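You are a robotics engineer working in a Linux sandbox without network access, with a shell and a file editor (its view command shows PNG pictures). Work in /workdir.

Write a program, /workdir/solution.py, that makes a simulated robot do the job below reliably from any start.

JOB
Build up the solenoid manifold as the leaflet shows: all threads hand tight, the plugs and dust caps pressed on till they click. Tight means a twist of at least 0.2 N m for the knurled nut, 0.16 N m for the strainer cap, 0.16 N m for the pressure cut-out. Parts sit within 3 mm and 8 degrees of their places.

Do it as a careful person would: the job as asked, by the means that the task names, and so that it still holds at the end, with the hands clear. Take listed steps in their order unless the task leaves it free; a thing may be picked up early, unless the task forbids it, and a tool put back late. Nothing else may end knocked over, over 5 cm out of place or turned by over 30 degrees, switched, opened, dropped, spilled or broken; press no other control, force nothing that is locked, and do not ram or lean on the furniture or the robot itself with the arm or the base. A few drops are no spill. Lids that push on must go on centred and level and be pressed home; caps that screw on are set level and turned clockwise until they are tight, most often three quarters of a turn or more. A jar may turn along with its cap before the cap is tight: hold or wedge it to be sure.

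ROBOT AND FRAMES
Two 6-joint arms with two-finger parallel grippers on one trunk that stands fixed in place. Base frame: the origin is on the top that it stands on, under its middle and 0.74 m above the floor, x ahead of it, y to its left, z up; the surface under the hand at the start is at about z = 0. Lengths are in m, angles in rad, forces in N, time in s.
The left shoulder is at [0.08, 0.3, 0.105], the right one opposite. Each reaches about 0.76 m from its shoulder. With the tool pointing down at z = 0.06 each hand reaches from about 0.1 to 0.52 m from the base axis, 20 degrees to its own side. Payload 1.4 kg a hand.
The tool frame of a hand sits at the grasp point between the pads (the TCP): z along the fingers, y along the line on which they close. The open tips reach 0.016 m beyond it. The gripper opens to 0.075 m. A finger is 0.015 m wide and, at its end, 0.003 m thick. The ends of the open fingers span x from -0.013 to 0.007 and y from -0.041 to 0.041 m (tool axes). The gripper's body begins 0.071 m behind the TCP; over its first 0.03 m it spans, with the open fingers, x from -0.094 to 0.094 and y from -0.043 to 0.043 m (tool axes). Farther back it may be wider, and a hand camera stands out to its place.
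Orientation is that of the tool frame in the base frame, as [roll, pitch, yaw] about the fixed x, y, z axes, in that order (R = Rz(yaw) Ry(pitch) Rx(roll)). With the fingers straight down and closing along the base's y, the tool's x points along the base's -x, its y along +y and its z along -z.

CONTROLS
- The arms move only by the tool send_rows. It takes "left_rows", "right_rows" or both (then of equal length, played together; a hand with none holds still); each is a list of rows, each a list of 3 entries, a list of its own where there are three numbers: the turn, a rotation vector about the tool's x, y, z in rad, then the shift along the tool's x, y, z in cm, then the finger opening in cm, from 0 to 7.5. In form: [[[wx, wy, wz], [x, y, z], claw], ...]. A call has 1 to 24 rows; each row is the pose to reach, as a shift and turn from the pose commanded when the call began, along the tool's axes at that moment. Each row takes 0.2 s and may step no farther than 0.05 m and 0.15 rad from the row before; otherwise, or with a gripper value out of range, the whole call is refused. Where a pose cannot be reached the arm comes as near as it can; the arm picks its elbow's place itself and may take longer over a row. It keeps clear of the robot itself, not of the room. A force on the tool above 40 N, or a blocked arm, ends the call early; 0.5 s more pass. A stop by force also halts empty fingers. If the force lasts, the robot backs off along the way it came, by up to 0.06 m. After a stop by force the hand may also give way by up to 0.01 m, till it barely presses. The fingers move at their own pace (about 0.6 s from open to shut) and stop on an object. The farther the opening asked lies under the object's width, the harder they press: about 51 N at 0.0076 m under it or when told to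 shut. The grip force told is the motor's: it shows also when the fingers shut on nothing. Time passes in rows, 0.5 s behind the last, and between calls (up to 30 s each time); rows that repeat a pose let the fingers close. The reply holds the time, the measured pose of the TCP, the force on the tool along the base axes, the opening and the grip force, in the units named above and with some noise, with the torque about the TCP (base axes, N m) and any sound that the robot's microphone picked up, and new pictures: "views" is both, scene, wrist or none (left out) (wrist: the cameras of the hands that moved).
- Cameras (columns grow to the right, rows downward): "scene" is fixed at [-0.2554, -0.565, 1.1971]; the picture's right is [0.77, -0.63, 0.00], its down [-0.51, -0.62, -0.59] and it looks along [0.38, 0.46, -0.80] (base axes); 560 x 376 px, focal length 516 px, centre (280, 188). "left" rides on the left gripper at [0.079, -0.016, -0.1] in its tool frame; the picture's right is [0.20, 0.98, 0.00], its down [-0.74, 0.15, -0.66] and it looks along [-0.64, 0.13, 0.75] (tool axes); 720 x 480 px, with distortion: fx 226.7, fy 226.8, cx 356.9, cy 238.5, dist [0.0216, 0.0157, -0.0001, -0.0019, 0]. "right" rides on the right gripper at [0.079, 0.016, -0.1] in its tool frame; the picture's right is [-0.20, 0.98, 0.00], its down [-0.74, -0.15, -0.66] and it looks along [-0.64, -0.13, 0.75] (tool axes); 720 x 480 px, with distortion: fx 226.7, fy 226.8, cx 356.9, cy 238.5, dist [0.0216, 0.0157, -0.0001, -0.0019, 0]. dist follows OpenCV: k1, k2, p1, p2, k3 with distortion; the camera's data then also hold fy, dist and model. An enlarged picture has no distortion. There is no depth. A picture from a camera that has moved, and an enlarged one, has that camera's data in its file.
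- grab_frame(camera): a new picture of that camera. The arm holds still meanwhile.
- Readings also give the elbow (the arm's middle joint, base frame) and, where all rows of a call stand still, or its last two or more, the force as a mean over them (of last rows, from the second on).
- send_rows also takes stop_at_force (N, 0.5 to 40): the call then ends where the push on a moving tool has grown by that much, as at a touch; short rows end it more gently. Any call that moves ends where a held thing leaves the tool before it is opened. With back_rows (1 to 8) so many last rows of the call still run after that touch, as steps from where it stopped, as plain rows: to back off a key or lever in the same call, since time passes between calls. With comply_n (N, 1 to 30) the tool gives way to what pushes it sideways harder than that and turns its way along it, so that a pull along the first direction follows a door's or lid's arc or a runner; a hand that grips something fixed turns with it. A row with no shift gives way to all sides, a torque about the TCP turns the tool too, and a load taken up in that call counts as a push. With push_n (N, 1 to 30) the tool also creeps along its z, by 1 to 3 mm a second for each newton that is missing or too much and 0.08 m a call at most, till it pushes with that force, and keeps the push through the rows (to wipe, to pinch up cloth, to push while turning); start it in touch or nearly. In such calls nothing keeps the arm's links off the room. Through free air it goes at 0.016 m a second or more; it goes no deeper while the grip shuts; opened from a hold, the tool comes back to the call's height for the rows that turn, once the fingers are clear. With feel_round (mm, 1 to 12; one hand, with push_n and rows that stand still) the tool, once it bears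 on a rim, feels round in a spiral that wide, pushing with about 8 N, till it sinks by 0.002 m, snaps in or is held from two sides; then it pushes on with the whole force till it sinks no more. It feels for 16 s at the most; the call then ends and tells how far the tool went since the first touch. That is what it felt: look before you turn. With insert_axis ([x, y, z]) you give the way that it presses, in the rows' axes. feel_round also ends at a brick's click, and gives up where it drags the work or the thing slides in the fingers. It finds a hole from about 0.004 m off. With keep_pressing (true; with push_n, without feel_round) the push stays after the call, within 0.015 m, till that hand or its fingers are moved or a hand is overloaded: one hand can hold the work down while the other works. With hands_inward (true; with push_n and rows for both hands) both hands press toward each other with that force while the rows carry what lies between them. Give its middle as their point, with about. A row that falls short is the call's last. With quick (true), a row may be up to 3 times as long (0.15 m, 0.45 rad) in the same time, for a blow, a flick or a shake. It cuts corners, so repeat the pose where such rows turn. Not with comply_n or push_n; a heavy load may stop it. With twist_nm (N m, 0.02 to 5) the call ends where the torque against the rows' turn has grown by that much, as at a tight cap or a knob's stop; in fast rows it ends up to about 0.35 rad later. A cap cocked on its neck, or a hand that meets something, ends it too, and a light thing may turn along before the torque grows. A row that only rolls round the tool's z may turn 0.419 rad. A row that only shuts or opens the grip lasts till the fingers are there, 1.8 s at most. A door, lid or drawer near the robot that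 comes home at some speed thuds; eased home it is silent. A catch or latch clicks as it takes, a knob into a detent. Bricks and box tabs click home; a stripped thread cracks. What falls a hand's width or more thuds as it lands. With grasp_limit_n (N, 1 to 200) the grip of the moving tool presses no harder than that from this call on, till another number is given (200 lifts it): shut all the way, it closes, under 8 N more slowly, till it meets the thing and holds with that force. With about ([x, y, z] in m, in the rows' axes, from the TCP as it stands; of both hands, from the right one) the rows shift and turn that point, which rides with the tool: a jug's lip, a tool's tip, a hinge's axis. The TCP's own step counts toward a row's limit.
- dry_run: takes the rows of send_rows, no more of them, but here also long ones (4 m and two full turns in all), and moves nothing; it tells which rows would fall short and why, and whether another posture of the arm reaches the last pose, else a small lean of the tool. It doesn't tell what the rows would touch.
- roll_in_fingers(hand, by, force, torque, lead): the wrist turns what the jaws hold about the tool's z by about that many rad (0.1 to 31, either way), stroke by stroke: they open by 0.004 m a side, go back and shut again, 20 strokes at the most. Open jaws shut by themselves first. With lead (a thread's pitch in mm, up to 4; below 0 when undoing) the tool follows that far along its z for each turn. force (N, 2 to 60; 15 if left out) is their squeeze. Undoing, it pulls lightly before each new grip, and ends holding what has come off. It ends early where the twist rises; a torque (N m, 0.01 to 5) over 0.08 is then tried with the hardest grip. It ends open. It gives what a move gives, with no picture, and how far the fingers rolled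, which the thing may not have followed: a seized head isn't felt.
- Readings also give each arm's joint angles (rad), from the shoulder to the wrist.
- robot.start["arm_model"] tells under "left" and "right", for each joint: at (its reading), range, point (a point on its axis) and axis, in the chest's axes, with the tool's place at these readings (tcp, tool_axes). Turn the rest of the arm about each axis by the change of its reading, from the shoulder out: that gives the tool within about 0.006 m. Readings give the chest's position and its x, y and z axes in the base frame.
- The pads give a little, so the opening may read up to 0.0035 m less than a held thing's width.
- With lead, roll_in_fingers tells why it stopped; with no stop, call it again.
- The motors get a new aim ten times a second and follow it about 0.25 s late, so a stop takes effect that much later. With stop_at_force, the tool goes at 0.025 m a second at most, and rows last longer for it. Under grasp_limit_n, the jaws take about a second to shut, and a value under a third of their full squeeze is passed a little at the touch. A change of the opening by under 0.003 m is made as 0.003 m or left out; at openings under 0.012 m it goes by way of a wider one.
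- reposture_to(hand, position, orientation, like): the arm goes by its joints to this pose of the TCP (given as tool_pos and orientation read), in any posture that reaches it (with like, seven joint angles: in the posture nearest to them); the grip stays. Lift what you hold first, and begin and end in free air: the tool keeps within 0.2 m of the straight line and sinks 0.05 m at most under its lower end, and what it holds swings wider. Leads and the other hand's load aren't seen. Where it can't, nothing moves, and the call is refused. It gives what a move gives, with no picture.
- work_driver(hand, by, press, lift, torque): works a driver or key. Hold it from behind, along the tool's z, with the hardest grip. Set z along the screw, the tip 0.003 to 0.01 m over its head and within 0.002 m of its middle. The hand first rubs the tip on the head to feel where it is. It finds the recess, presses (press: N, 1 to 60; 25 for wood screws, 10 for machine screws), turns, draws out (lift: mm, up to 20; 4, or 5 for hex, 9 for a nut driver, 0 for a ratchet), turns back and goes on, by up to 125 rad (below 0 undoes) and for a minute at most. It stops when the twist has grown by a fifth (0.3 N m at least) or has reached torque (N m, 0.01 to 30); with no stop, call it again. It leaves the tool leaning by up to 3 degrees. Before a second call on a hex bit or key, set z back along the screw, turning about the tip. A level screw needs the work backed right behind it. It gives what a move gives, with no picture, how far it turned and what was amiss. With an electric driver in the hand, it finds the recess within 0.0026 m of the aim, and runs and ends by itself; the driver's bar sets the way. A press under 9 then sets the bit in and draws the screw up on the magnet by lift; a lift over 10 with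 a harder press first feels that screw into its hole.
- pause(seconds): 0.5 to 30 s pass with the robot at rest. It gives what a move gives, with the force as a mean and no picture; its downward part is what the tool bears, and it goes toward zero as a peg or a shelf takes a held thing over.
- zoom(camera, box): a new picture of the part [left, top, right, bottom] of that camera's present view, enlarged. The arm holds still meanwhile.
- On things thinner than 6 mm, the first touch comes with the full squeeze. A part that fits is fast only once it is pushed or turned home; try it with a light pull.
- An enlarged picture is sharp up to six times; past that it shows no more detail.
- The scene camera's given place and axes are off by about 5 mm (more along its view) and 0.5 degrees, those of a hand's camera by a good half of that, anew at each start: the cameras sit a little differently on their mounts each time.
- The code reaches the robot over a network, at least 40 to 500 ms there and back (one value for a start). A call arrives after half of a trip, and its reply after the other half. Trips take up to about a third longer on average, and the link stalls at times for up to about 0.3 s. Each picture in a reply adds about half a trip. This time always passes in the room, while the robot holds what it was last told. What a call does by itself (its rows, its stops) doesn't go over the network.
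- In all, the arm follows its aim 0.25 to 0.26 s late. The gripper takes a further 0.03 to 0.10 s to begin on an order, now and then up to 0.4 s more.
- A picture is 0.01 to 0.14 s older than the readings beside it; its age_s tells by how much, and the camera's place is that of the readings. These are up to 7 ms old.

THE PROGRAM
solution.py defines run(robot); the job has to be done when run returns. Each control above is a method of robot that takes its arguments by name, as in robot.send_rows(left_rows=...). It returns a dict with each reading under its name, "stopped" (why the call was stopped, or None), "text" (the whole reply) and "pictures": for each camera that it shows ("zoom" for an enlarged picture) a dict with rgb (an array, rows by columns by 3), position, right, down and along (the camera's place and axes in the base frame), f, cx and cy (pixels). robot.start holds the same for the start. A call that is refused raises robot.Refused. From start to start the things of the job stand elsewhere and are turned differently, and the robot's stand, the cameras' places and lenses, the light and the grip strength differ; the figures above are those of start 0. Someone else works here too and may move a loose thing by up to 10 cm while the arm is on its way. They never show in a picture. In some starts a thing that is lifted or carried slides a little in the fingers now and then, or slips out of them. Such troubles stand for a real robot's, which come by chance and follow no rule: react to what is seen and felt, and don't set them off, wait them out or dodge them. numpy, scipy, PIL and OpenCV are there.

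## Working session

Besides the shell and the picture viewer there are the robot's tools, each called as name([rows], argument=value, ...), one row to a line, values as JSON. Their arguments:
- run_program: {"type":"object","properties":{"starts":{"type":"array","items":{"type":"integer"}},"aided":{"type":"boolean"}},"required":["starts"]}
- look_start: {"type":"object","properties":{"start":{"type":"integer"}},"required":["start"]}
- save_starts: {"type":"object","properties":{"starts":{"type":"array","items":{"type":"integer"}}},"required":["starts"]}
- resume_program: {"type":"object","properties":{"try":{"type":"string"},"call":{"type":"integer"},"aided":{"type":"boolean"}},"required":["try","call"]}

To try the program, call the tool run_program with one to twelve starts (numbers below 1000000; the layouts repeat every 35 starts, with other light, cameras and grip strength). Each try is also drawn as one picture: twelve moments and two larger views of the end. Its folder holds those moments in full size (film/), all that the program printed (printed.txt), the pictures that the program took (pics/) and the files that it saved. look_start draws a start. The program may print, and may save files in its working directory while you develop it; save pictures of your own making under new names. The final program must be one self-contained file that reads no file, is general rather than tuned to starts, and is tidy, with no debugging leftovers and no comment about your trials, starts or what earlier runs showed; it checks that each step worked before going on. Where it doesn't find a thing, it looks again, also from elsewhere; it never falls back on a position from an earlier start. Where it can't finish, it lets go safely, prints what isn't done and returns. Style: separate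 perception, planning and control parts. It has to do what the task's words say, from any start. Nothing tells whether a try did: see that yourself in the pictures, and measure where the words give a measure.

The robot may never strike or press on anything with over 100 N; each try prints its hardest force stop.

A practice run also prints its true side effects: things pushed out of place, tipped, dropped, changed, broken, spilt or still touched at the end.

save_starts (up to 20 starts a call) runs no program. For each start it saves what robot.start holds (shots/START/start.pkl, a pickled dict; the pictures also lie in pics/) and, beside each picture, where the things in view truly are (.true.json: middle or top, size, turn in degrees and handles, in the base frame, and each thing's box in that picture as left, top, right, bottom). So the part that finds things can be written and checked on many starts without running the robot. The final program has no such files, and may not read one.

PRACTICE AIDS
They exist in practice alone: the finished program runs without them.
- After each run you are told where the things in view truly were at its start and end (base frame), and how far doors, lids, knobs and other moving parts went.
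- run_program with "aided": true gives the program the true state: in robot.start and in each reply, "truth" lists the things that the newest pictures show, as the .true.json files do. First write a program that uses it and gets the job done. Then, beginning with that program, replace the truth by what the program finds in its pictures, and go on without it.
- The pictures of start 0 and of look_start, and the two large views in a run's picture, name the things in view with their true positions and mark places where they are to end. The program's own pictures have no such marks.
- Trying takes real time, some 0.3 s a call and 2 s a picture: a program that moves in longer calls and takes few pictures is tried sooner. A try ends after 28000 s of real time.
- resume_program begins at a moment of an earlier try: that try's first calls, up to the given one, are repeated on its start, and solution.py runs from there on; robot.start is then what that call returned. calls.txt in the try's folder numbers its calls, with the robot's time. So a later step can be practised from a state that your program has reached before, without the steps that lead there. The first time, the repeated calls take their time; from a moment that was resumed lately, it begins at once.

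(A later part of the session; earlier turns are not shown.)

```bash
cd /workdir && cat src/h_planning.py
```

```text
# =====================================================================================================================
# Planning: free paths, places to look from, and the grasps and stopovers that bring a part to its seat
# =====================================================================================================================

FOLDED = np.array([0, -0.1, 1.6, 1.3, np.pi / 2, 0])
PARKED = FOLDED + [-1.0, 0, 0, 0, 0, 0]
SWEEP = np.array([0.45, 0.45, 0.4, 0.28, 0.22, 0.14])  # The most that any part of the hand moves per radian of a joint.
HOVER = 45 * MM


def swept(turns):
    """About how far (m) the hand moves when the joints turn by these angles."""
    return np.linalg.norm(turns * SWEEP, axis=-1)


def guard_distances(world, tools):
    """How far, at each of the tool poses, the hand stays outside the zones that the robot guards round its body."""
    centres = GUARDED_BEADS[:, :3] @ tools[:, :3, :3].transpose(0, 2, 1) + tools[:, None, :3, 3]
    zones = [Body(MAST, np.eye(4)), *[Body(GUARDED, model.foot) for model in world.models.values()]]
    apart = clearances(zones, centres.reshape(-1, 3), np.tile(GUARDED_BEADS[:, 3], len(tools)), 0.04)
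    return apart.reshape(len(tools), -1).min(1)


class Space:
    """The room in which one arm moves, with its hand at an opening and perhaps a part in it."""

    UNKNOWN_PARTS = 30 * MM  # Paths keep this much farther from the bench, where parts may lie unseen.

    def __init__(self, world, side, gap, without=None, parked=False, extra=()):
        self.world, self.model = world, world.models[side]
        self.obstacles = [*world.obstacles(side, without, parked), *extra]
        self.gap, self.load, self.margin = gap, np.zeros((0, 4)), 0.02 + min(0.03, 2 * world.tool_doubt(side))
        if held := world.held(side):
            corners = apply(world.belief.values[held], held.kind.hull.corners)
            self.load = np.c_[corners, np.full(len(corners), 1 * MM)]

    def distances(self, joints, gap, loaded, most):
        """For rows of joint readings, how near the arm comes to the bench and how near to anything else."""
        links, tools = self.model.links(joints)
        hand = np.r_[hand_beads(round(gap / MM), self.model.camera_y), self.load[:len(self.load) * loaded]]
        groups = [(tools, hand), *[(links[:, link], spheres) for link, spheres in LIMB_BEADS.items()]]
        centres = np.concatenate([spheres[:, :3] @ frames[:, :3, :3].transpose(0, 2, 1) + frames[:, None, :3, 3]
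                                  for frames, spheres in groups], axis=1)
        radii = np.concatenate([spheres[:, 3] for _, spheres in groups])
        apart = clearances(self.obstacles, centres.reshape(-1, 3), np.tile(radii, len(joints)), most)
        apart = apart.reshape(len(joints), -1).min(1)
        # The robot keeps its hand, as wide as when open, off its own shoulder and upper arm.
        hand = hand_beads(round(WIDEST / MM), self.model.camera_y)
        for link, (start, end, radius) in ((0, ((0, 0, 0), (0, 0, 100), 48)), (1, LIMBS[1][0])):
            frames = np.linalg.inv(links[:, link]) @ tools
            local = (hand[:, :3] @ frames[:, :3, :3].transpose(0, 2, 1) + frames[:, None, :3, 3]) / MM
            own = (np.linalg.norm(local - np.clip(local, start, end), axis=2) - radius) * MM - hand[:, 3]
            apart = np.minimum(apart, own.min(1))
        return (centres[..., 2] - radii).min(1), apart

    def clearance(self, joints):
        """The room that rows of postures leave for travelling."""
        above, apart = self.distances(joints, self.gap, True, self.margin + 0.02)
        guarded = guard_distances(self.world, self.model.chain.forward(joints)) + self.margin - 15 * MM
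        return np.min([above - self.UNKNOWN_PARTS, apart, guarded], axis=0)

    @staticmethod
    def along(path, pace):
        """Postures along a path of joint waypoints, at most a pace (m) apart, and how far along each lies."""
        lengths = np.r_[0, np.cumsum(swept(np.diff(path, axis=0)))]
        marks = np.linspace(0, lengths[-1], 2 + int(lengths[-1] / pace))
        return np.array([np.interp(marks, lengths, column) for column in np.transpose(path)]).T, marks

    def passable(self, path, ends, rooms, growth):
        """Whether a path keeps a clearance that grows, from the room at two end postures, with the distance from them."""
        for pace in (0.06, 0.008):
            joints = self.along(path, pace)[0]
            needed = (rooms + growth * swept(joints[:, None] - ends)).min(1) - 2 * MM
            if (self.clearance(joints) < np.minimum(needed, self.margin)).any():
                return False
        return True

    def exits(self, joints):
        """Ways out of a posture into the open: straight up, toward the folded posture, or both."""
        tool = self.model.links(joints[None])[1][0]
        lifted, room = self.model.inverse(np.array([shifted(tool, height * Z) for height in (0.025, 0.05, 0.08)]))
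        for way in ([joints, *lifted[:count]] for count in range(4) if (room[:count] > 0.01).all()):
            folded = np.r_[way[-1][0], FOLDED[1:5], way[-1][5]]
            yield way
            yield from ([*way, way[-1] + share * (folded - way[-1])] for share in (0.25, 0.5, 1))

    def route(self, start, goal):
        """A free path of joint waypoints, or None."""
        ends = np.array([start, goal])
        passable = functools.partial(self.passable, ends=ends, rooms=self.clearance(ends))
        paths = [np.array([*out, *back[::-1]]) for out in self.exits(start) for back in list(self.exits(goal))]
        for path in sorted(paths, key=lambda path: swept(np.diff(path, axis=0)).sum() + 0.01 * len(path))[:150]:
            if passable(path, growth=0.12):
                return path
        for growth in (0.08, 0.02):
            if path := self.explore(start, goal, functools.partial(passable, growth=growth)):
                return path
        return None

    def explore(self, start, goal, passable):
        """Grows a tree of free steps from either end until the two meet, and cuts the corners of that path."""
        trees, (low, high) = ([[start]], [[goal]]), (self.model.chain.limits + [0.03, -0.03]).T

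        def nearest(tree, posture):
            return tree[swept(np.array([way[-1] for way in tree]) - posture).argmin()]

        for turn in range(700):
            tree, other = trees[turn % 2], trees[1 - turn % 2]
            centre = tree[RANDOM.integers(len(tree))][-1]
            aim = centre + RANDOM.random() ** 2 * (RANDOM.random() * (FOLDED - centre) + RANDOM.normal(size=6) * 0.1 / SWEEP)
            way = nearest(tree, aim)
            ahead = np.clip(way[-1] + (aim - way[-1]) * min(1, 0.08 / swept(aim - way[-1])), low, high)
            if passable([way[-1], ahead]):
                tree.append([*way, ahead])
                if passable([ahead, nearest(other, ahead)[-1]]):
                    rest, path = (tree[-1] + nearest(other, ahead)[::-1])[::-1 if turn % 2 else 1][1:], [start]
                    while rest:
                        far = next(k for k in range(len(rest))[::-1] if not k or passable([path[-1], rest[k]]))
                        rest, path = rest[far + 1:], [*path, rest[far]]
                    return path
        return None


def looking_poses(point, distances, pitches=(-30, -15, 0, 15, 30, 45)):
    """Tool poses that have a point a little beyond the finger tips, where the hand's camera sees it."""
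    return np.array([pose(point, rot(yaw * DEG * Z) @ rot(pitch * DEG * Y) @ TOOL_DOWN) @ pose(-distance * Z)
                     for yaw in range(0, 360, 15) for pitch in pitches for distance in distances])


def viewpoints(world, side, point, distances, near, without=None):
    """Postures from which a hand's camera has a free and steep view of a point, the nearest to a posture first."""
    space, model = Space(world, side, WIDEST, parked=True), world.models[side]
    tools = looking_poses(point, distances)
    joints, room = model.inverse(tools)
    eyes = (tools @ model.mount)[:, :3, 3]
    steepness = unit(eyes - point)[:, 2]
    costs = swept(joints - near) + 0.3 * np.maximum(0.8 - steepness, 0)
    bodies = [*world.bodies(without), *world.arm_bodies(other_side(side), PARKED)]
    marks = point + 0.012 * np.array([0 * Z, X, Y, -X, -Y])
    partly_hidden = []
    for k in np.argsort(costs):
        if room[k] > 0.04 and steepness[k] > 0.55 and space.clearance(joints[[k]])[0] > space.margin - 0.01:
            shown = cast(bodies, eyes[k], unit(marks - eyes[k]))[0] > np.linalg.norm(marks - eyes[k], axis=1) - 0.012
            if shown.all():
                yield joints[k]
            elif shown[0]:
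                partly_hidden.append((costs[k] - shown.sum(), k))
    yield from (joints[k] for _, k in sorted(partly_hidden))


# A pose at which a part is taken or left, how far it is lifted there, and the step whose seat it is, if any.
Station = collections.namedtuple("Station", "frame lift cost step")


class Hold(collections.namedtuple("Hold", "side station grasp spin opening stroke cost")):
    """A way to hold a part at a station; the stroke is the angle by which the hand can turn it clockwise from there."""

    @property
    def tool(self):
        return self.station.frame @ self.spin @ self.grasp.frame


def seat_station(world, step):
    return Station(world.seat(step, step.rest), max(step.mouth - step.rest + 10, 22) * MM, 0, step)


class Router:
    """Finds the cheapest chain of pick-ups and set-downs, by either arm, that ends with a part at a station."""

    MOVE = 2.5  # The cost of moving the part once.
    CONTENT = 0.5  # How much worse than hoped a hold may be before others are looked into.
    NOTCH, LONGEST_STROKE = 7.5 * DEG, 2.75

    def __init__(self, world, part, failed=(), extra=()):
        self.world, self.part, self.kind, self.failed = world, part, part.kind, failed
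        self.spaces = [Space(world, side, WIDEST, part, True, extra) for side in SIDES]
        self.here, grasps = Station(world.frame(part), HOVER, 0, None), list(part.kind.grasps)
        if part.parent in SIDES:
            grasps.append(part.grasp._replace(frame=inv(world.belief.values[part]), cost=0))
            grasps += [part.grasp._replace(cost=1)] if world.sits_as(part, part.grasp) else []
        self.begin(grasps)

    def begin(self, grasps):
        self.grasps, self.frames = grasps, np.array([grasp.frame for grasp in grasps])
        self.stations, self.costs, self.holds = [], np.zeros((0, 2, len(grasps))), {}
        self.add([self.here])

    def hopeful_costs(self, station, arm, grasps):
        """By grasps and spins: the tool poses at a station, and their costs if nothing is in the way."""
        tools = station.frame @ self.kind.spins @ self.frames[grasps, None]
        costs, model = np.full(tools.shape[:2], np.inf), self.spaces[arm].model
        level = (np.abs(tools[..., 2, 1]) < 0.42) & (tools[..., 2, 2] < -0.45)
        hand = hand_beads(40, model.camera_y)
        level[level] = (tools[level][:, 2, :3] @ hand[:, :3].T - hand[:, 3]).min(1) + tools[level][:, 2, 3] > 0.5 * MM
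        if level.any():
            tilt = np.arccos(-tools[level][:, 2, 2].clip(-1, 1))
            joints, room = model.inverse(tools[level])
            room = np.minimum(room, model.inverse(pose(station.lift * Z) @ tools[level])[1])
            way = swept(joints - self.world.joints[model.side])
            cramped, slanted = (0.045, 12 * DEG) if station.step else (0.02, 60 * DEG)
            costs[level] = (np.where(room > 0.015, cramped / np.abs(room), np.inf) + 0.1 * np.abs(joints[:, 5])
                            + 8 * np.maximum(-0.35 - joints[:, 1], 0) + 30 * tools[level][:, 2, 1] ** 2
                            + 1.5 * np.maximum(joints[:, 0] - 1.2, 0) + (tilt / slanted) ** 2
                            + 3 * (1 - guard_distances(self.world, tools[level]) / 0.04) ** 2
                            + np.minimum(way, 0.3) * (3 if station is self.here else 0.5))
        return tools, costs + np.array([self.grasps[k].cost for k in grasps])[:, None]

    def add(self, stations):
        every = np.arange(len(self.grasps))
        self.stations += stations
        costs = [[self.hopeful_costs(station, arm, every)[1].min(1) for arm in range(2)] for station in stations]
        self.costs = np.r_[self.costs, np.reshape(costs, (-1, 2, len(every)))]

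    def failed_twice(self, side, tool):
        return sum(side == hold.side and (separation(tool, hold.tool) < (0.012, 12 * DEG)).all() for hold in self.failed) > 1

    def check(self, index, arm, grasp):
        """The best hold with a grasp at a station, now with regard to what is in the way."""
        station, space, width = self.stations[index], self.spaces[arm], self.grasps[grasp].width
        tools, costs = (values[0] for values in self.hopeful_costs(station, arm, [grasp]))
        best = Hold(SIDES[arm], station, self.grasps[grasp], None, WIDEST, 0, np.inf)
        if station.step and station.step.method == "screw":
            return self.for_turning(best, space, costs.min())
        in_hand = self.part.parent in SIDES and grasp >= len(self.kind.grasps)
        for spin in np.argsort(costs):
            if costs[spin] >= best.cost:
                break
            tool = tools[spin]
            if self.failed_twice(best.side, tool):
                continue
            heights = np.linspace(0, station.lift, 5)
            joints = space.model.inverse(np.array([shifted(tool, height * Z) for height in heights]))[0]
            shut = space.distances(joints[:1], width - 3 * MM, False, 0.012)[1][0] if station.step else np.inf
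            for play in (4 * MM,) if station.step else (9 * MM, 5 * MM, 3 * MM):
                opening = min(width + 2 * play, WIDEST)
                above, apart = (values.min() for values in space.distances(joints, opening, False, 0.012))
                fingers = hand_beads(round(opening / MM), space.model.camera_y)
                own = clearances([Body(self.kind.hull, station.frame)], apply(tool, fingers[:, :3]), fingers[:, 3], 0.01)
                if above < 0.5 * MM or (own.min() < 0 and not in_hand) or shut < 0.3 * MM:
                    break
                cost = costs[spin] + 3 * (1 - min(apart, play + 2 * MM, 10 * MM) / (10 * MM)) ** 2 + 0.6 * MM / above
                if apart > 0.5 * MM and cost < best.cost:
                    best = best._replace(spin=self.kind.spins[spin], opening=opening, cost=cost)
                if apart > play:
                    break
        return best

    def for_turning(self, hold, space, cost):
        """The hold from which the hand can make the longest clockwise stroke."""
        station, opening = hold.station, hold.grasp.width + 8 * MM
        spins = np.array([pose(turn=-angle * Z) for angle in np.arange(0, 2 * np.pi - 0.01, self.NOTCH)])
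        tools, free = station.frame @ spins @ hold.grasp.frame, np.full(len(spins), np.isfinite(cost))
        for height in ((station.step.seat - station.step.rest) * MM, station.lift):
            joints, room = space.model.inverse(pose(height * Z) @ tools)
            free &= (room > 0.025) & (np.abs(joints[:, 5]) < 1.9)
            if free.any():
                free[free] = space.distances(joints[free], opening, False, 0.012)[1] > 3.5 * MM
        strokes = np.array([0 if self.failed_twice(hold.side, tool) else (np.roll(free, -k).argmin() - 1) * self.NOTCH
                            for k, tool in enumerate(tools)]).clip(0, self.LONGEST_STROKE)
        best = (strokes - 0.05 * np.abs(joints[:, 5])).argmax()
        if strokes[best] < 0.35:
            return hold
        return hold._replace(spin=spins[best], opening=opening, stroke=strokes[best],
                             cost=cost + 0.5 + 1.2 / strokes[best] ** 2)

    def best_hold(self, index):
        """The best hold at one station with any grasp, or None."""
        best = None
        for arm, grasp in sorted(np.ndindex(self.costs.shape[1:]), key=lambda link: self.costs[index][link]):
            if self.costs[index, arm, grasp] >= (best.cost if best else np.inf):
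                break
            hold = self.check(index, arm, grasp)
            best = hold if hold.cost < (best.cost if best else np.inf) else best
        return best

    def pick_up(self):
        """The best hold where the part lies, or None; if need be, one that is shallow, off centre or askew."""
        self.begin(self.kind.grasps)
        hopeful, hold = np.flatnonzero(np.isfinite(self.costs[0]).any(0)), self.best_hold(0)
        if hold or not len(hopeful):
            return hold
        most = np.array([4 * MM, 0, min(6 * MM, self.kind.height / 4), 12 * DEG, 5 * DEG, 15 * DEG])
        tip, square, askew = pose(TIP * Z), [], []
        for k in RANDOM.choice(hopeful, 60 if self.kind.turned else 900):
            shares, grasp = RANDOM.uniform([-1, 0, -1, -1, -1, -1], [1, 0, 0, 1, 1, 1]), self.grasps[k]
            for grasps, way in ((square, shares * most * (1, 0, 1, 0, 1, 0)), (askew, shares * most)):
                grasps.append(Grasp(grasp.frame @ nudged(tip, way) @ inv(tip), grasp.width, 0.3 * shares @ shares))
        self.begin(askew)
        if hold := self.best_hold(0):
            grasp = next(grasp for grasp, other in zip(square, askew) if other is hold.grasp)
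            return hold._replace(grasp=grasp, spin=hold.spin @ hold.grasp.frame @ inv(grasp.frame))
        return None

    def cheapest(self, goals):
        """The cheapest chain by the present costs, as (station, arm, grasp) for each pick-up and set-down."""
        arrive = np.full(len(self.stations), np.inf)
        carry = np.full(self.costs.shape[1:], np.inf)
        extra = np.array([station.cost for station in self.stations])
        if self.part.parent in SIDES:
            carry[SIDES.index(self.part.parent), len(self.kind.grasps):] = 0
        else:
            arrive[0] = 0
        layers, best = [], (np.inf, [])
        for _ in range(5):
            taken = None
            if np.isfinite(arrive).any():
                totals = arrive[:, None, None] + self.costs + self.MOVE
                carry, taken = totals.min(0), totals.argmin(0)
            totals = (carry + self.costs).reshape(len(arrive), -1)
            arrive = totals.min(1) + extra
            layers.append((taken, totals.argmin(1)))
            station = goals[arrive[goals].argmin()]
            if arrive[station] < best[0]:
                best = (arrive[station], [])
                for taken, brought in layers[::-1]:
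                    hold = divmod(brought[station], len(self.grasps))
                    best[1].insert(0, (station, *hold))
                    if taken is not None:
                        station = taken[hold]
                        best[1].insert(0, (station, *hold))
            arrive[[0, *goals]] = np.inf
            if np.isinf(arrive).all():
                break
        return best

    def solve(self, goals):
        """Checks only what lies on the cheapest chain, until that chain holds."""
        while True:
            cost, chain = self.cheapest(goals)
            unchecked = [link for link in chain if link not in self.holds]
            if not unchecked:
                return cost, [self.holds[link] for link in chain]
            for link in unchecked:
                self.holds[link] = self.check(*link)
                self.costs[link] = max(self.holds[link].cost - self.CONTENT, self.costs[link] - 0.2)
                if np.isinf(self.costs[link]):
                    break

    def stopovers(self, toward, upright=0.0):
        """Stations on the free bench on the way to a place, with a bonus for those where the part stands upright."""
        world, here = self.world, self.here.frame[:3, 3]
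        spots = GRID[::7, ::7].reshape(-1, 3)
        reach = np.min([np.linalg.norm(spots[:, :2] - model.chain.base, axis=1) for model in world.models.values()], axis=0)
        spots = spots[(reach > 0.16) & (reach < 0.42) & (spots[:, 0] > 0.07) & (np.abs(spots[:, 1]) < 0.55)]
        free = clearances(self.spaces[0].obstacles, spots, np.zeros(len(spots)), 0.12) - self.kind.hull.radius
        costs = (0.012 / np.maximum(free, 1e-4) + np.linalg.norm(spots - here, axis=1)
                 + np.linalg.norm(spots - toward, axis=1))
        chosen = []
        for k in np.argsort(costs):
            apart = 0.045 if abs(spots[k, 1]) < 0.08 else 0.08
            if free[k] > 0.015 and all(np.linalg.norm(spots[k] - spots[other]) > apart for other in chosen):
                chosen.append(k)
        chosen = sorted(chosen, key=lambda k: costs[k] - 0.5 * (abs(spots[k, 1]) < 0.08))[:14]
        return [Station(frame, HOVER, costs[k] + upright * (frame[2, 2] < 0.9), None) for k in chosen
                for frame in resting_frames(self.kind, spots[k] * (1, 1, 0), self.kind.rests, 30)]

    def put_away(self):
        """The holds that bring the part to a free place; one that sits too deep in the hand is let go just over it."""
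        places = self.stopovers(self.here.frame[:3, 3], 2 * self.MOVE)
        for drop in (0, 4 * MM, 10 * MM, 20 * MM) if self.part.parent in SIDES else (0,):
            self.add([place._replace(frame=shifted(place.frame, drop * Z)) for place in places])
            if holds := self.solve(list(range(1, len(self.stations))))[1]:
                return holds
        return []

    def plan(self, step=None):
        """The holds that bring the part to a step's seat, or to any free place on the bench; empty if there are none."""
        if self.part.parent == "bench" and not self.best_hold(0):
            return list(filter(None, [self.pick_up()]))
        if step is None:
            return self.put_away()
        self.add([seat_station(self.world, step)])
        if self.part.step is step and self.here.frame[2, 2] > np.cos(20 * DEG):
            return list(filter(None, [self.best_hold(1)]))
        cost, holds = self.solve([1])
        if cost < 2 * self.MOVE + 2 - self.MOVE * (self.part.parent in SIDES):
            return holds
        places = self.stopovers(self.stations[1].frame[:3, 3])
        if self.kind is RING:  # A slanted hand that lays a ring flat has to let go just over the bench.
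            places += [place._replace(frame=shifted(place.frame, 4 * MM * Z), cost=place.cost + 1.5)
                       for place in places if place.frame[2, 2] > 0.9]
        self.add(places)
        return self.solve([1])[1]
```

```bash
cd /workdir && cat src/i_control.py
```

```text
# =====================================================================================================================
# Control: moving one arm, and the moves that put a part on its seat
# =====================================================================================================================


class Trouble(Exception):
    """Something went otherwise than planned."""


class Stopped(Trouble):
    """The robot ended a move early."""


class Arm:
    """Moves an arm in true poses. Its commands lead the readings by what friction and weight hold the joints back."""

    MOST_LEAD = 0.025
    STIFFNESS = np.array([80, 90, 90, 10, 10, 10])  # N m per radian that a joint lags behind its command.
    FULL_GRIP = 50

    def __init__(self, robot, world, side, arms):
        self.robot, self.world, self.side, self.arms, self.model = robot, world, side, arms, world.models[side]
        self.command, self.lead, self.opening = self.joints, np.zeros(6), WIDEST
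        self.doubt, self.clicked, self.reply = 0.0, False, robot.start

    @property
    def joints(self):
        return self.world.joints[self.side]

    @property
    def tool(self):
        return self.model.tool(self.joints).frame

    @property
    def gap(self):
        return self.world.gaps[self.side]

    def reading(self, name):
        return self.reply[f"{self.side}_{name}"]

    def joints_for(self, tools):
        joints, room = self.model.inverse(np.reshape(tools, (-1, 4, 4)))
        if room.min() < 0.003:
            raise Trouble("a pose is out of reach")
        return joints

    def send(self, commands, **options):
        """Plays rows of joint commands."""
        chain = self.model.chain
        commands = np.clip(commands, chain.limits[:, 0] + 0.004, chain.limits[:, 1] - 0.004)
        for rows in np.array_split(commands, 1 + (len(commands) - 1) // 24):
            steps = inv(chain.forward(self.command)) @ chain.forward(rows)
            entries = [[rotvec(step).tolist(), (100 * step[:3, 3]).tolist(), 100 * float(self.opening)] for step in steps]
            try:
                self.reply = reply = self.robot.send_rows(**{self.side + "_rows": entries}, **options)
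            except self.robot.Refused as refusal:
                raise Trouble(f"a move was refused: {refusal}") from refusal
            if reply["stopped"]:  # A stop also sets the idle arm's command to where that arm was.
                idle = self.arms[other_side(self.side)]
                idle.command, idle.doubt = idle.joints, 0.0
            self.world.read(reply)
            self.command = rows[-1]
            self.clicked |= any(sound in str(reply.get("heard")) for sound in ("snap", "click"))
            if reply["stopped"] or "out of reach" in reply["text"]:
                self.command, self.lead, self.doubt = self.joints, np.zeros(6), 1.0
                raise Stopped(reply["stopped"] or "the arm fell short")

    def reckon(self):
        """After a stop the command is not known; in free air it lies close to the reading."""
        lag = self.joints - self.command
        share = max(self.doubt, 0.5 * (np.abs(lag).max() > self.MOST_LEAD))
        self.command, self.doubt = self.command + share * lag, share / (1 + share)

    def rows_along(self, postures, paces):
        """Picks rows from close postures so that each step is allowed and moves the hand by about its pace (m)."""
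        tools = self.model.chain.forward(postures)
        shifts = np.linalg.norm(np.diff(tools[:, :3, 3], axis=0), axis=1)
        turns = Rotation.from_matrix(tools[1:, :3, :3] @ tools[:-1, :3, :3].transpose(0, 2, 1)).magnitude()
        swings = np.abs(np.diff(postures, axis=0)).max(1)
        efforts = np.max([shifts / 0.042, turns / 0.13, (shifts + 0.06 * swings) / paces], axis=0)
        efforts = np.r_[0, np.cumsum(efforts + 1e-9)]
        marks = np.linspace(0, efforts[-1], 2 + int(efforts[-1]))[1:]
        return np.array([np.interp(marks, efforts, column) for column in postures.T]).T

    def travel(self, goal, opening=None):
        """Goes to a posture along a free path, the slower the nearer it comes to anything or to its end."""
        space = Space(self.world, self.side, self.gap if opening is None else max(self.gap, opening))
        path = space.route(self.joints, goal)
        if path is None:
            raise Trouble("there is no free way")
        postures, marks = space.along(path, 0.004)
        room = np.minimum(np.interp(marks, marks[::4], space.clearance(postures[::4])), 0.6 * (marks[-1] - marks))
        postures += np.linspace(self.command - self.joints, np.zeros(6), len(postures))
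        self.opening, self.lead = self.opening if opening is None else opening, np.zeros(6)
        self.send(np.r_[self.rows_along(postures, np.clip(1.5 * room[1:], 0.012, 0.07)), [goal]],
                  **({} if opening is None else {"grasp_limit_n": self.FULL_GRIP}))
        self.reckon()

    def follow(self, tools, pace=0.012, rests=2, **options):
        """Moves the command through true poses that lie close together."""
        rows = self.rows_along(np.r_[[self.command], self.joints_for(tools) + self.lead], pace)
        self.send(np.r_[rows, rows[[-1] * rests]], **options)

    def glide(self, tool, pace=0.012, rests=2):
        """Moves the command along a straight line to a true pose."""
        start = self.model.tool(self.command - self.lead).frame
        way = difference(tool, start)
        self.follow([nudged(start, share * way) for share in np.linspace(0, 1, 12)[1:]], pace, rests)

    def correct(self, tool, within, tries):
        """In free air, makes up for the joints' lag until the tool is at a true pose to within a distance (m)."""
        for left in range(tries, -1, -1):
            self.lead = np.clip(self.command - self.joints, -self.MOST_LEAD, self.MOST_LEAD)
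            if not left or np.linalg.norm(difference(tool, self.tool) * [1, 1, 0.4, 0.02, 0.02, 0.01]) < within:
                break
            self.glide(tool, 0.004)

    def settle(self, tool, within, pace=0.012, tries=4):
        self.glide(tool, pace)
        self.correct(tool, within, tries)

    def rise(self, height):
        """Goes straight up by a height, or by as much of it as is in reach."""
        tools = np.array([shifted(self.tool, share * height * Z) for share in np.linspace(0, 1, 9)])
        reached = np.cumprod(self.model.inverse(tools)[1] > 0.005).sum()
        if reached > 1:
            self.glide(tools[reached - 1], rests=1)

    def work_fingers(self, opening, done, **options):
        self.opening = opening
        for _ in range(4):
            with contextlib.suppress(Stopped):
                self.send(self.command[None], **options)
            if done():
                break

    def grip(self, force):
        def done():
            return self.gap < 2 * MM or self.reading("finger_force") > 0.75 * min(force, 35) - 0.5

        self.work_fingers(0, done, grasp_limit_n=force)

    def release(self, opening):
        self.work_fingers(opening, lambda: self.gap > opening - 1.5 * MM)
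        self.reckon()

    def holds(self, width):
        return -6.5 * MM < self.gap - width < 3 * MM

    def push(self, point, force, rocking=0.0):
        """Leans down on a point ever harder, and then rocks to and fro (m), until something clicks; eases off again."""
        jacobian = self.model.chain.jacobian(self.joints + self.model.error(self.joints[None])[0])
        give = jacobian.T @ np.r_[-Z, np.cross(point - self.tool[:3, 3], -Z)] / self.STIFFNESS
        eased, floor = self.command, self.tool[2, 3] - 11 * MM

        def lean(*commands, pace=0.008):
            rows = self.rows_along(Space.along([self.command, *commands], 1 * MM)[0], pace)
            self.send(np.r_[rows, rows[[-1, -1]]])

        with contextlib.suppress(Stopped):
            for _ in range(7):
                missing = force - self.reading("contact_force")[2]
                if not self.clicked and missing > 2 and self.tool[2, 3] > floor:
                    lean(self.command + min(missing, 10) * give)
            for way in (X, Y) if rocking else ():
                swing = np.linalg.solve(jacobian, np.r_[rocking * way, 0, 0, 0])
                if not self.clicked:
                    lean(self.command + swing, self.command - swing, self.command, pace=0.002)
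            lean(eased, pace=0.02)


class Seating:
    """Puts a held part onto its seat. Heights are those of the part's foot over the bench, in millimetres."""

    OVERSHOOT = 3.5  # How far below a height the command goes, so that the lagging arm gets there.
    PUSH = 34  # N with which a part is pressed on at the most.
    TWIST = 0.26  # N m from which on a thread counts as tight.
    RUNNING_GRIP, WRINGING_GRIP = 30, 40  # N; the fingers slip round a part at about 0.01 N m for each.

    def __init__(self, arm, part, hold):
        self.arm, self.world, self.part, self.hold, self.step = arm, arm.world, part, hold, hold.station.step
        arm.clicked = False

    @property
    def in_hand(self):
        return self.world.belief.values[self.part]

    @property
    def height(self):
        return (self.arm.tool @ self.in_hand)[2, 3] / MM

    @property
    def turn(self):
        """How far clockwise the hand has turned from its hold."""
        return (0.6 - heading((self.arm.tool @ inv(self.tool(0)))[:, 0])) % (2 * np.pi) - 0.6

    def tool(self, height, turn=0.0):
        return self.world.seat(self.step, height) @ self.hold.spin @ pose(turn=-turn * Z) @ inv(self.in_hand)

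    def entered(self):
        """Whether the part has gone over the mouth of its seat, rather than been pushed up or aside in the fingers."""
        frame, step = inv(self.world.seat(self.step, 0)) @ self.arm.tool @ self.in_hand, self.step
        return (np.linalg.norm(frame[:2, 3]) < 4.5 * MM and frame[2, 2] > np.cos(15 * DEG)
                and (step.method != "slide" or self.height < step.mouth - 2))

    def hover(self, over, within):
        self.arm.settle(self.tool(self.step.mouth + over), within, 0.004)

    def lower(self, height, stirs=3):
        """Lets the part down to a height, and stirs it in growing circles where it catches."""
        start = max(self.height, height)
        for stage in np.linspace(start, height, 2 + int((start - height) / 14))[1:]:
            for radius in 1.5 * MM * np.arange(stirs + 1):
                if radius:
                    self.stir(radius)
                self.arm.glide(self.tool(stage - self.OVERSHOOT), 0.003)
                if self.height < stage + 1.8:
                    break
            else:
                raise Trouble(f"the {self.part.kind.name} catches on its seat")

    def bring_down(self):
        """Lowers a part that is over the mouth. Rubber clings while it is held, so a ring that catches is left to slide."""
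        if self.part.kind is RING:
            with contextlib.suppress(Trouble):
                self.hover(-6, 0.5 * MM)
                self.lower(self.step.rest, stirs=1)
        else:
            with contextlib.suppress(Stopped if self.step.method == "slide" else ()):
                self.lower(self.step.rest)

    def stir(self, radius):
        height, twist = self.height - self.OVERSHOOT, 0 if self.part.kind.turned else 4 * DEG
        self.arm.follow([shifted(self.tool(height, twist * np.sin(k * np.pi / 4.75)),
                                 radius * min(1, (1 + k) / 3, (19 - k) / 3) * np.array([np.cos(k), np.sin(k), 0]))
                         for k in range(20)], 0.005)

    def press(self):
        """Presses the part on as hard as the grip bears; tells whether it clicked."""
        if not self.arm.clicked:
            thin = self.part.kind is not PLUG
            self.arm.grip(self.part.kind.squeeze if thin else 2 * self.arm.FULL_GRIP)
            self.arm.push(self.world.seat(self.step, self.height)[:3, 3], 20 if thin else self.PUSH)
        return self.arm.clicked

    def poke(self):
        """Presses the part, once it is let go, home with the shut finger tips; tells whether it clicked."""
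        arm, turn = self.arm, self.arm.tool[:3, :3]
        top = self.world.seat(self.step, self.step.rest)[:3, 3] + self.part.kind.height * Z
        lowest = np.interp(turn[2, 0], [-0.05, 0.05], [FINGER_FRONT, FINGER[0][1]])
        tool = pose(top - turn @ np.array([lowest * MM, 0, TIP]), turn)
        arm.settle(shifted(tool, 7 * MM * Z), 1.5 * MM, tries=2)
        arm.grip(30)
        arm.settle(shifted(tool, 3 * MM * Z), 0.7 * MM, 0.004)
        arm.glide(shifted(tool, -self.OVERSHOOT * MM * Z), 0.003)
        arm.push(top, self.PUSH, 6 * MM)
        arm.rise(15 * MM)
        arm.release(self.hold.opening)
        return arm.clicked

    def screw(self, fresh):
        """Turns the part stroke by stroke until it resists, and wrings it with a harder grip; tells whether it is tight.

        A fresh part that sits badly in the hand is only started on its thread, so that it can be gripped anew."""
        step, first, turned, wrung = self.step, min(self.height, self.step.rest), 0.0, False
        badly_held = fresh and not self.world.sits_as(self.part, self.part.grasp, 0.6)
        self.arm.grip(self.RUNNING_GRIP)
        while turned < (3 if badly_held else step.turn + 25):
            height = np.interp(turned + self.hold.stroke / 2, [0, step.turn], [first, step.seat])
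            if turned:
                self.regrip(height, self.RUNNING_GRIP)
            resisted = self.stroke(height, self.hold.stroke, 0.01, twist_nm=self.TWIST)
            stuck, wrung = wrung and self.turn < 0.3, resisted
            turned += max(self.turn, 0.3) + 2 * resisted
            if resisted:
                # This stroke runs out without a stop, since a stop lets the hand twist back.
                self.regrip(height, self.WRINGING_GRIP)
                if self.stroke(height, min(self.hold.stroke, 0.55), 0.003) or stuck:
                    return True
        return False

    def stroke(self, height, angle, pace, **options):
        """Turns the part clockwise with a light push; tells whether it resisted with the twist."""
        try:
            self.arm.follow([self.tool(height - 1.5, turn) for turn in np.linspace(0, angle, 24)], pace, **options)
        except Stopped as stop:
            if "torque" not in str(stop):
                raise
            return True
        return self.arm.reading("torque")[2] > self.TWIST

    def regrip(self, height, force):
        self.arm.release(self.hold.opening)
        self.arm.follow([self.tool(height, turn) for turn in np.linspace(max(self.turn, 0), 0, 24)], 0.02)
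        self.arm.correct(self.tool(height), 1.2 * MM, 2)
        self.arm.grip(force)
        if not self.arm.holds(self.hold.grasp.width):
            raise Trouble(f"the {self.part.kind.name} is no longer between the fingers")

    def leave(self):
        """Lets go of the part on its seat and draws the hand out."""
        sunk = max(self.step.rest - self.height, 0) * MM
        self.arm.release(self.hold.opening)
        self.world.mount(self.part, self.step, 4 * MM)
        self.arm.rise(self.hold.station.lift + sunk)
```

```bash
cd /workdir && cat src/b_models.py
```

```text
# =====================================================================================================================
# Models: the parts, the fixtures and the robot, with sizes in millimetres
# =====================================================================================================================

WOOD, DARK, SLATE, LIGHT, STEEL, BRASS, COPPER, RED, GREEN, BLUE, ANY = range(11)

# Share, mean and spread of (log red/green, log blue/green, log brightness), relative to the bench's wood.
COLOUR_MODES = {
    WOOD: [(0.9, (0, 0, -0.05), (0.04, 0.06, 0.22)), (0.1, (-0.02, 0.03, -0.5), (0.04, 0.07, 0.25))],
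    DARK: [(0.8, (-0.15, 0.27, -1.2), (0.06, 0.08, 0.45)), (0.2, (-0.05, 0.12, -1.7), (0.1, 0.12, 0.4))],
    SLATE: [(1, (-0.14, 0.27, -0.75), (0.06, 0.08, 0.35))],
    LIGHT: [(0.6, (-0.17, 0.26, 0.2), (0.05, 0.07, 0.25)), (0.4, (-0.14, 0.23, -0.5), (0.06, 0.08, 0.35))],
    STEEL: [(0.7, (0, 0.04, -0.55), (0.07, 0.12, 0.35)), (0.3, (-0.16, 0.27, 0), (0.05, 0.07, 0.4))],
    BRASS: [(0.9, (0.1, -0.65, -0.7), (0.12, 0.22, 0.55)), (0.1, (-0.21, -0.15, 0.35), (0.05, 0.22, 0.2))],
    COPPER: [(1, (0.38, -0.18, -0.5), (0.2, 0.17, 0.45))],
    RED: [(1, (1.1, 0.2, -0.85), (0.24, 0.13, 0.45))],
    GREEN: [(1, (-0.9, -0.28, -1.0), (0.3, 0.18, 0.5))],
    BLUE: [(1, (-0.62, 0.85, -0.65), (0.18, 0.16, 0.5))],
}

TOOL_DOWN = np.diag([-1.0, 1.0, -1.0])
TIP = 16 * MM
WIDEST = 75 * MM

# A grip closes through a point at a height on the part's axis (or aside from it), with the finger tips a depth beyond
# that point, which lies a lead ahead of their middle. Its turns (degrees) take the part's y axis to the line of closing.
ALONG_X, ALONG_Y, ALONG_Z = (90 * Z, 270 * Z), (0 * Z, 180 * Z), (90 * X, 270 * X)
Grip = collections.namedtuple("Grip", "width height depth turns cost aside lead", defaults=[ALONG_Y[:1], 0, 0, 0])
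Grasp = collections.namedtuple("Grasp", "frame width cost")


class Kind:
    """A kind of part, standing on its origin: its looks, hull, sides to rest on, grasps and squeeze (N) for carrying."""

    def __init__(self, name, solids, hull, ups, grips, squeeze, turned=True):
        self.name, self.shape, self.hull, self.squeeze = name, Shape(solids), Shape(hull), squeeze
        self.turned, self.height = turned, self.hull.corners[:, 2].max()
        bulk = max(solids, key=lambda solid: solid.half.prod())
        self.colour, self.bulk_middle = bulk.colour, bulk.middle
        self.rests, self.lowest_up = [self.resting(up) for up in ups], min(up[2] for up in ups)
        slants = np.arange(15 * DEG, np.arccos(self.lowest_up), 30 * DEG)
        self.leanings = [self.resting(rot(yaw * Z) @ rot(slant * Y) @ Z) for slant in slants
                         for yaw in np.arange(0, 6, 9 if turned else 0.52 / np.sin(slant))]
        self.grasps = [Grasp(pose(np.array([0, grip.aside, grip.height]) * MM, turn * DEG)
                             @ pose(turn=rot(pitch * DEG * Y) @ TOOL_DOWN)
                             @ pose((-grip.lead * MM, 0, grip.depth * MM - TIP)), grip.width * MM, grip.cost)
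                       for grip in grips for turn in grip.turns for pitch in np.arange(-180, 180, 7.5)]
        # The turns about its axis that leave the part as it is.
        self.spins = np.array([pose(turn=spin * DEG * Z) for spin in range(0, 360, 15 if turned else 360)])

    def resting(self, up):
        """The pose in which the part, with one of its directions up, touches the bench over the origin."""
        turn = rot(np.pi * X if up[2] < -0.99 else turn_between(up, Z))
        return pose(-(self.hull.corners @ turn[2]).min() * Z - (turn @ self.hull.middle) * (1, 1, 0), turn)


def coil_solids(colour):
    walls = [((-13.3, -11), (-10.3, 10.3)), ((11, 13.3), (-10.3, 10.3)), ((-13.3, 13.3), (8.1, 10.3)),
             ((-13.3, 13.3), (-10.3, -8.1))]
    return [block((-19, 19), (-19, 19), (0, 40), colour), rod(12.6, 39, 40.05, LIGHT), rod(7.1, 39, 40.1, ANY),
            block((-14.3, 14.3), (-19.05, 0), (26.3, 36.8), LIGHT), block((-13.4, 13.4), (-51.7, -19), (0.3, 11.7), colour),
            *[block(xs, ys, (11.7, 20.8), DARK, at=(0, -39, 0)) for xs, ys in walls]]


def coil_kind(name, colour):
    hull = [block((-19, 19), (-19, 19), (0, 40), ANY), block((-13.4, 13.4), (-52, -19), (0.4, 20.8), ANY)]
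    grips = [Grip(38, 19, 7, ALONG_X), Grip(38, 31, 6, ALONG_Y, 0.3), Grip(38, 31, 5, ALONG_X, 0.6),
             Grip(40, 20, 9, ALONG_Z, 0.6)]
    return Kind(name, coil_solids(colour), hull, [Z, X, -X, -Y, -Z], grips, 30, turned=False)


def dust_cap_kind(name, colour):
    return Kind(name, [lathe([(10.8, 0), (10.8, 13.9), (9.9, 16)], colour), rod(7.7, -0.05, 1, ANY)],
                [rod(10.8, 0, 16, ANY, sides=12)], [Z, X, -Z],
                [Grip(21.6, 9, 5), *[Grip(21.6, height, 2.5, cost=1, lead=2.5) for height in (5, 11)]], 35)


RING = Kind("seal ring", tube(7.6, 12, 0, 7.6, DARK), [rod(11.6, 0, 8, ANY, sides=12)], [Z, X],
            [Grip(23, 4, 2.5), Grip(23, 3.5, 0.3, cost=0.4, lead=3.5)], 1.5)
NUT = Kind("knurled nut", [lathe([(14, 4), (14, 14.9), (12.75, 16)], BRASS), rod(9, 0, 4, BRASS),
                           rod(6.1, 15, 16.05, ANY), rod(6.7, -0.05, 1, ANY)],
           [rod(9, 0, 4, ANY, sides=12), rod(13.6, 4, 16, ANY, sides=12)], [Z, X, -Z],
           [Grip(27, 10.5, 3.5), Grip(27, 8.5, 3, cost=1)], 25)
STRAINER_CAP = Kind("strainer cap", [lathe([(17.75, 0), (17.75, 24.7), (15.9, 27)], BRASS), rod(14.2, -0.05, 1, ANY)],
                    [rod(17.75, 0, 27, ANY, sides=12)], [Z, X, -Z], [Grip(35.5, 17, 7), Grip(35.5, 9, 6, cost=1)], 30)
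STRAINER = Kind("mesh strainer", [rod(9.85, 0, 41.9, STEEL), rod(10, 41.9, 48, STEEL), rod(10, 48, 48.02, LIGHT),
                                  rod(7.6, 47, 48.05, DARK)],
                [rod(10, 0, 48, ANY, sides=12)], [Z, X, -Z], [Grip(20, 39, 6), Grip(20, 30, 5, cost=0.3)], 10)
CUT_OUT = Kind("pressure cut-out",
               [rod(8.6, 0, 10.3, BRASS, sharp=False), lathe([(10.8, 10.3), (13.2, 11.9), (13.2, 18.6)], STEEL),
                rod(13.5, 18.6, 22.5, RED), lathe([(14, 22.5), (14, 43.5), (12.2, 45)], LIGHT), rod(7.7, 45, 46, DARK),
                rod(6.3, -0.05, 1, ANY)],
               [rod(9, 0, 10.3, ANY, sides=12), rod(13.2, 10.3, 46, ANY, sides=12)], [X, Z, -Z],
               [Grip(26.5, 32, 6), Grip(26.5, 26, 4, cost=1), Grip(46, 23, 5, ALONG_Z, 1)], 25)
PLUG = Kind("coil plug",
            [block((-9.3, 9.3), (-6.85, 6.85), (0, 9.3), DARK), block((-12.5, 12.5), (-12.5, 12.5), (9.3, 36), LIGHT, 2.5),
             rod(7.4, 12.5, 18.5, LIGHT, at=(0, 0, 22.9), axis=-Y, sides=6),
             lathe([(6.75, 18.5), (6.75, 25.2), (5.8, 25.9)], DARK, at=(0, 0, 22.9), axis=-Y)],
            [block((-9.3, 9.3), (-6.85, 6.85), (0, 9.3), ANY), block((-12.5, 12.5), (-12.5, 12.5), (9.3, 36), ANY),
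             rod(7.4, 12.5, 25.9, ANY, at=(0, 0, 22.9), axis=-Y, sides=8)], [X, -X, Z, -Y, -Z],
            [Grip(25, 25, 6, ALONG_X), Grip(38.4, 22.9, 6, ALONG_Y, 0.3, -6.7), Grip(36, 18, 4, ALONG_Z, 0.3),
             Grip(25, 18, 5, ALONG_X, 1)], 30, turned=False)
RED_CAP, BLUE_CAP = dust_cap_kind("red dust cap", RED), dust_cap_kind("blue dust cap", BLUE)
BLUE_COIL, GREEN_COIL = coil_kind("blue coil", BLUE), coil_kind("green coil", GREEN)
RED_COIL = coil_kind("red coil", RED)


@functools.lru_cache(64)
def squeezed_ring(gap):
    """A seal ring between fingers at an opening in millimetres."""
    scales = 1 - np.clip(1 - gap / 24.4, 0, 0.15) * np.array([0.35, 0.7, 0.35, 0])
    return Shape([solid.moved(np.diag(scales)) for solid in RING.shape.solids], soft=True)


POSTS = (-72, 0, 72)
HOUSING, NIPPLE, STUB = -148, 148, 61.9


def manifold_solids():
    """The manifold about the bench under its middle post; x runs from the housing to the nipple, y to the back."""
    solids = [block((-184, 184), (-29.1, 84.1), (0, 8), SLATE), rod(7, HOUSING, NIPPLE, COPPER, at=(0, 0, 28.6), axis=X),
              block((-45.3, 45.3), (-24.9, -12.3), (8, 8.1), LIGHT)]
    for x in POSTS:
        at, branch = (x, 0, 0), (x, 0, 28.6)
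        solids += [block((-17, 17), (-16, 16), (15.5, 40), BRASS, 3, at=at),
                   rod(13.7, 40, 48.1, BRASS, at=at, sides=6, phase=np.pi / 6), rod(7, 48.1, 94.3, STEEL, at=at),
                   lathe([(5.8, 94.3), (5.8, 103), (5.2, 105.4)], STEEL, at=at),
                   block((-13.25, 13.25), (19.8, 22.7), (35.4, 71.2), STEEL, at=at),
                   rod(5.75, 0, 65.75, COPPER, at=branch, axis=Y), rod(6.7, 65.75, 77.2, BRASS, at=branch, axis=Y)]
    housing, nipple = (HOUSING, 0, 0), (NIPPLE, 0, 0)
    solids += [rod(14.55, 8, 72.7, BRASS, at=housing), rod(12.8, 72.7, 85.7, BRASS, at=housing),
               rod(10.7, 84.7, 85.75, ANY, at=housing), rod(11.2, 17.3, 44, BRASS, at=nipple, sides=6),
               rod(4, 44, 56.7, COPPER, at=nipple), rod(7.1, 56.7, 62.7, BRASS, at=nipple, sides=6),
               lathe([(5.4, 62.7), (5.4, 71.3), (3.6, 73.7)], BRASS, at=nipple)]
    for x, side, colour in ((HOUSING, -1, RED), (NIPPLE, 1, BLUE)):
        solids += [rod(7.4, 0, STUB - 8, COPPER, at=(x, 0, 28.6), axis=Y), rod(7.4, 36.6, 65.1, COPPER, at=(x, STUB, 0)),
                   rod(6.5, 64.1, 65.15, ANY, at=(x, STUB, 0)),
                   rod(7.4, -8, 8, COPPER, at=(x, STUB - 5, 33.6), axis=unit(Y + Z), sharp=False),
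                   block((x - 14.2, x + 14.2), (47.1, 77), (8, 8.1), colour),
                   block((-7.4, 7.4), (-14.2, 14.2), (8, 34.5), COPPER, at=(110 * side, 0, 0)),
                   *[rod(4.7, 8, 13, STEEL, at=(110 * side, y, 0), sides=6) for y in (-17.1, 70.4)]]
    return solids


MANIFOLD = Shape(manifold_solids())

# A part's place on the manifold (on a coil, if it has a base), how it goes on, the heights of its foot where it meets
# its seat, to which it is lowered without force and where it ends, and the turn (rad) that takes a thread home.
Step = collections.namedtuple("Step", "kind place method mouth rest seat turn base", defaults=[0, None])
COIL_STEPS = [Step(kind, (x, 0), "slide", 105.5, 56, 56) for kind, x in zip((BLUE_COIL, GREEN_COIL, RED_COIL), POSTS)]
STEPS = [Step(STRAINER, (HOUSING, 0), "slide", 86, 58, 52),
         Step(RED_CAP, (HOUSING, STUB), "press", 65.5, 57, 56), Step(BLUE_CAP, (NIPPLE, STUB), "press", 65.5, 57, 56),
         Step(STRAINER_CAP, (HOUSING, 0), "screw", 86, 83, 78.3, 16), Step(CUT_OUT, (NIPPLE, 0), "screw", 74, 71, 65, 22),
         *[Step(RING, (x, 0), "slide", 105.5, 68, 48.1) for x in POSTS], *COIL_STEPS,
         *[Step(NUT, (x, 0), "screw", 105.5, 102, 96, 39) for x in POSTS],
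         *[Step(PLUG, (0, -39), "press", 77, 75, 69, base=coil) for coil in COIL_STEPS]]

# What stands at a fixed place beside the manifold: the plug holder, the cans, the rail, and the floor round the bench.
HOLDER = Shape([block((-95, 95), (-22, 22), (0, 13), WOOD, at=(319, -26, 0)),
                *[block((-14.5, 14.5), (-13, 13), (13, 21), WOOD, at=(319 + x, -26, 0)) for x in (-64, 0, 64)]])
BACKGROUND = Shape([rod(50, 0, 260, ANY, at=(-505, 323, 0), sides=8), rod(50, 0, 260, ANY, at=(-610, 332, 0), sides=8),
                    block((-1500, 1500), (385, 1500), (0, 60), ANY), block((-1500, 1500), (440, 1500), (0, 300), ANY)])
FLOOR = Shape([block((-2500, -680), (-1500, 400), (-1, 0), ANY), block((680, 2500), (-1500, 400), (-1, 0), ANY),
               block((-700, 700), (-1500, -395), (-1, 0), ANY)])


def leaflet_shape(half_width, ahead, foot):
    """The leaning board about the middle of its lower edge, and the foot behind it."""
    board = [block((-half_width, half_width), (-ahead, 2), (0, 299 + ahead), LIGHT),
             block((-200, 200), (-0.1, 0), (10, 287), ANY, sharp=False)]
    return Shape([*[solid.moved(pose(4 * MM * Z, -30.5 * DEG * X)) for solid in board],
                  block((-half_width, half_width), (20, 190), (0, foot), ANY, sharp=False)])


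LEAFLET, LEAFLET_HULL, LEAFLET_ROOM = leaflet_shape(211, 0, 2), leaflet_shape(217, 4, 25), leaflet_shape(320, 30, 25)
LEAFLET_PLACE = pose((0.02, 0.172, 0))

# Where the manifold and the leaflet may stand before the robot, as long as they have not been found.
UNEXPLORED = Shape([block((200, 900), (-600, 600), (0, 106), ANY), block((520, 900), (-600, 600), (0, 300), ANY)])


def capsule(start, end, radius):
    """A solid round a line between two points."""
    start, line = np.array(start, float), np.subtract(end, start)
    length = np.linalg.norm(line)
    return lathe([(0.6 * radius, -radius), (radius, -0.4 * radius), (radius, length + 0.4 * radius),
                  (0.6 * radius, length + radius)], ANY, at=start, axis=line / length, sides=10)


def beads(start, end, radius):
    """Spheres (x, y, z, radius in metres) along a line between two points."""
    count = 2 + int(np.linalg.norm(np.subtract(end, start)) / max(1.1 * radius, 5))
    return np.c_[np.linspace(start, end, count), np.full(count, radius)] * MM


MAST = Shape([rod(57, 0, 45, ANY, sides=12), capsule((0, 0, 40), (0, 0, 65), 41), capsule((-2, 0, 77), (-158, 0, 535), 24),
              capsule((-158, 0, 535), (-157, 0, 675), 30), capsule((-122, -38, 665), (-122, 38, 665), 38)])
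PEDESTAL = Shape([rod(47, 0, 130, ANY, sides=12)])
FOOT_PLATE = Shape([block((-42, 42), (-104, 104), (0, 2), ANY)])

# The zone round each foot from which, as from the mast, the robot itself holds back these spheres on a hand.
GUARDED = Shape([block((-96, 36), (-110, 110), (0, 60), ANY), rod(60, 0, 160, ANY, sides=12)])
GUARDED_BEADS = np.concatenate([beads((83, 0, -108), (85, 0, -114), 20),
                                *[beads((x, 50 * side, -60), (-5, 28 * side, 0), 18) for x in (-70, -5) for side in (-1, 1)]])

# Capsules on each moving link, in the upright posture and about the turntable's axis.
LIMBS = {1: [((20, 0, 105), (20, 0, 369), 40), ((20, -12, 369), (20, 12, 369), 46)],
         2: [((20, 0, 369), (-40, 0, 420), 46), ((-43, -14, 403), (-43, 14, 403), 45), ((-40, 0, 420), (-40, 0, 614), 38)],
         3: [((-40, -12, 614), (-40, 12, 614), 38), ((-60, 0, 630), (-95, 0, 688), 36)],
         4: [((-40, 0, 680), (-40, 0, 740), 33)]}
LIMB_SHAPES = {link: Shape([capsule(*limb) for limb in limbs]) for link, limbs in LIMBS.items()}
LIMB_BEADS = {link: np.concatenate([beads(*limb) for limb in limbs]) for link, limbs in LIMBS.items()}
LIMB_BEADS[1] = LIMB_BEADS[1][LIMB_BEADS[1][:, 2] > 0.2]

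# A finger in the tool's frame, level by level: z, its back's x, and its inner and outer y beyond half the opening.
FINGER = [(15.8, -4.4, 0, 2.7), (2.6, -15.9, 0, 5.3), (-10.3, -26.9, 0.7, 7.2), (-35.6, -51, 2.4, 17.9),
          (-52.4, -75, 4.1, 25.7)]
FINGER_FRONT = 6.3
PALM = Shape([block((-100, 8), (-66, 66), (-90, -50), ANY)])
HAND = Shape([*PALM.solids, capsule((-44, 0, -100), (-44, 0, -130), 32), block((0, 97), (-30, 30), (-126, -95), ANY)])


@functools.lru_cache(64)
def finger_shape(gap):
    """Both fingers at an opening in millimetres."""
    solids = []
    for side in (-1, 1):
        rings = np.array([[(x, side * (gap / 2 + y), z) for x, y in
                           ((FINGER_FRONT, inner), (FINGER_FRONT, outer), (back, outer), (back, inner))]
                          for z, back, inner, outer in FINGER]) * MM
        solids += [Solid(rings[k:k + 2], DARK) for k in range(len(rings) - 1)]
    return Shape(solids)


@functools.lru_cache(64)
def hand_beads(gap, camera_y):
    """Spheres that fill the gripper and its camera in the tool's frame, at an opening in millimetres."""
    levels = np.array(FINGER[::-1])
    spheres = []
    for z in (14.4, 10.5, 6, 1, -5, -12, -20, -29, -39, -50):
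        back, inner, outer = (np.interp(z, levels[:, 0], levels[:, k]) for k in (1, 2, 3))
        radius, back = (outer - inner) / 2, back - 2.5
        for y in (gap / 2 + inner + radius) * np.array([-1, 1]):
            spheres.append(beads((FINGER_FRONT + 1 - radius, y, z), (back + radius, y, z), radius))
    spheres += [beads((-85, y, -76), (-8, y, -76), 16) for y in (-28, 0, 28)]
    spheres += [beads((-92, -36, z), (-92, 36, z), 8) for z in (-62, -100)]
    spheres += [beads((-44, 0, -95), (-44, 0, -125), 31), beads((-10, camera_y, -100), (70, camera_y, -112), 9),
                beads((83, camera_y, -108), (85, camera_y, -114), 18)]
    spheres = np.concatenate(spheres)
    spheres[:, 3] += 0.012 * np.linalg.norm(spheres[:, :3] - TIP * Z, axis=1) * (spheres[:, 2] < 0)
    return spheres
```

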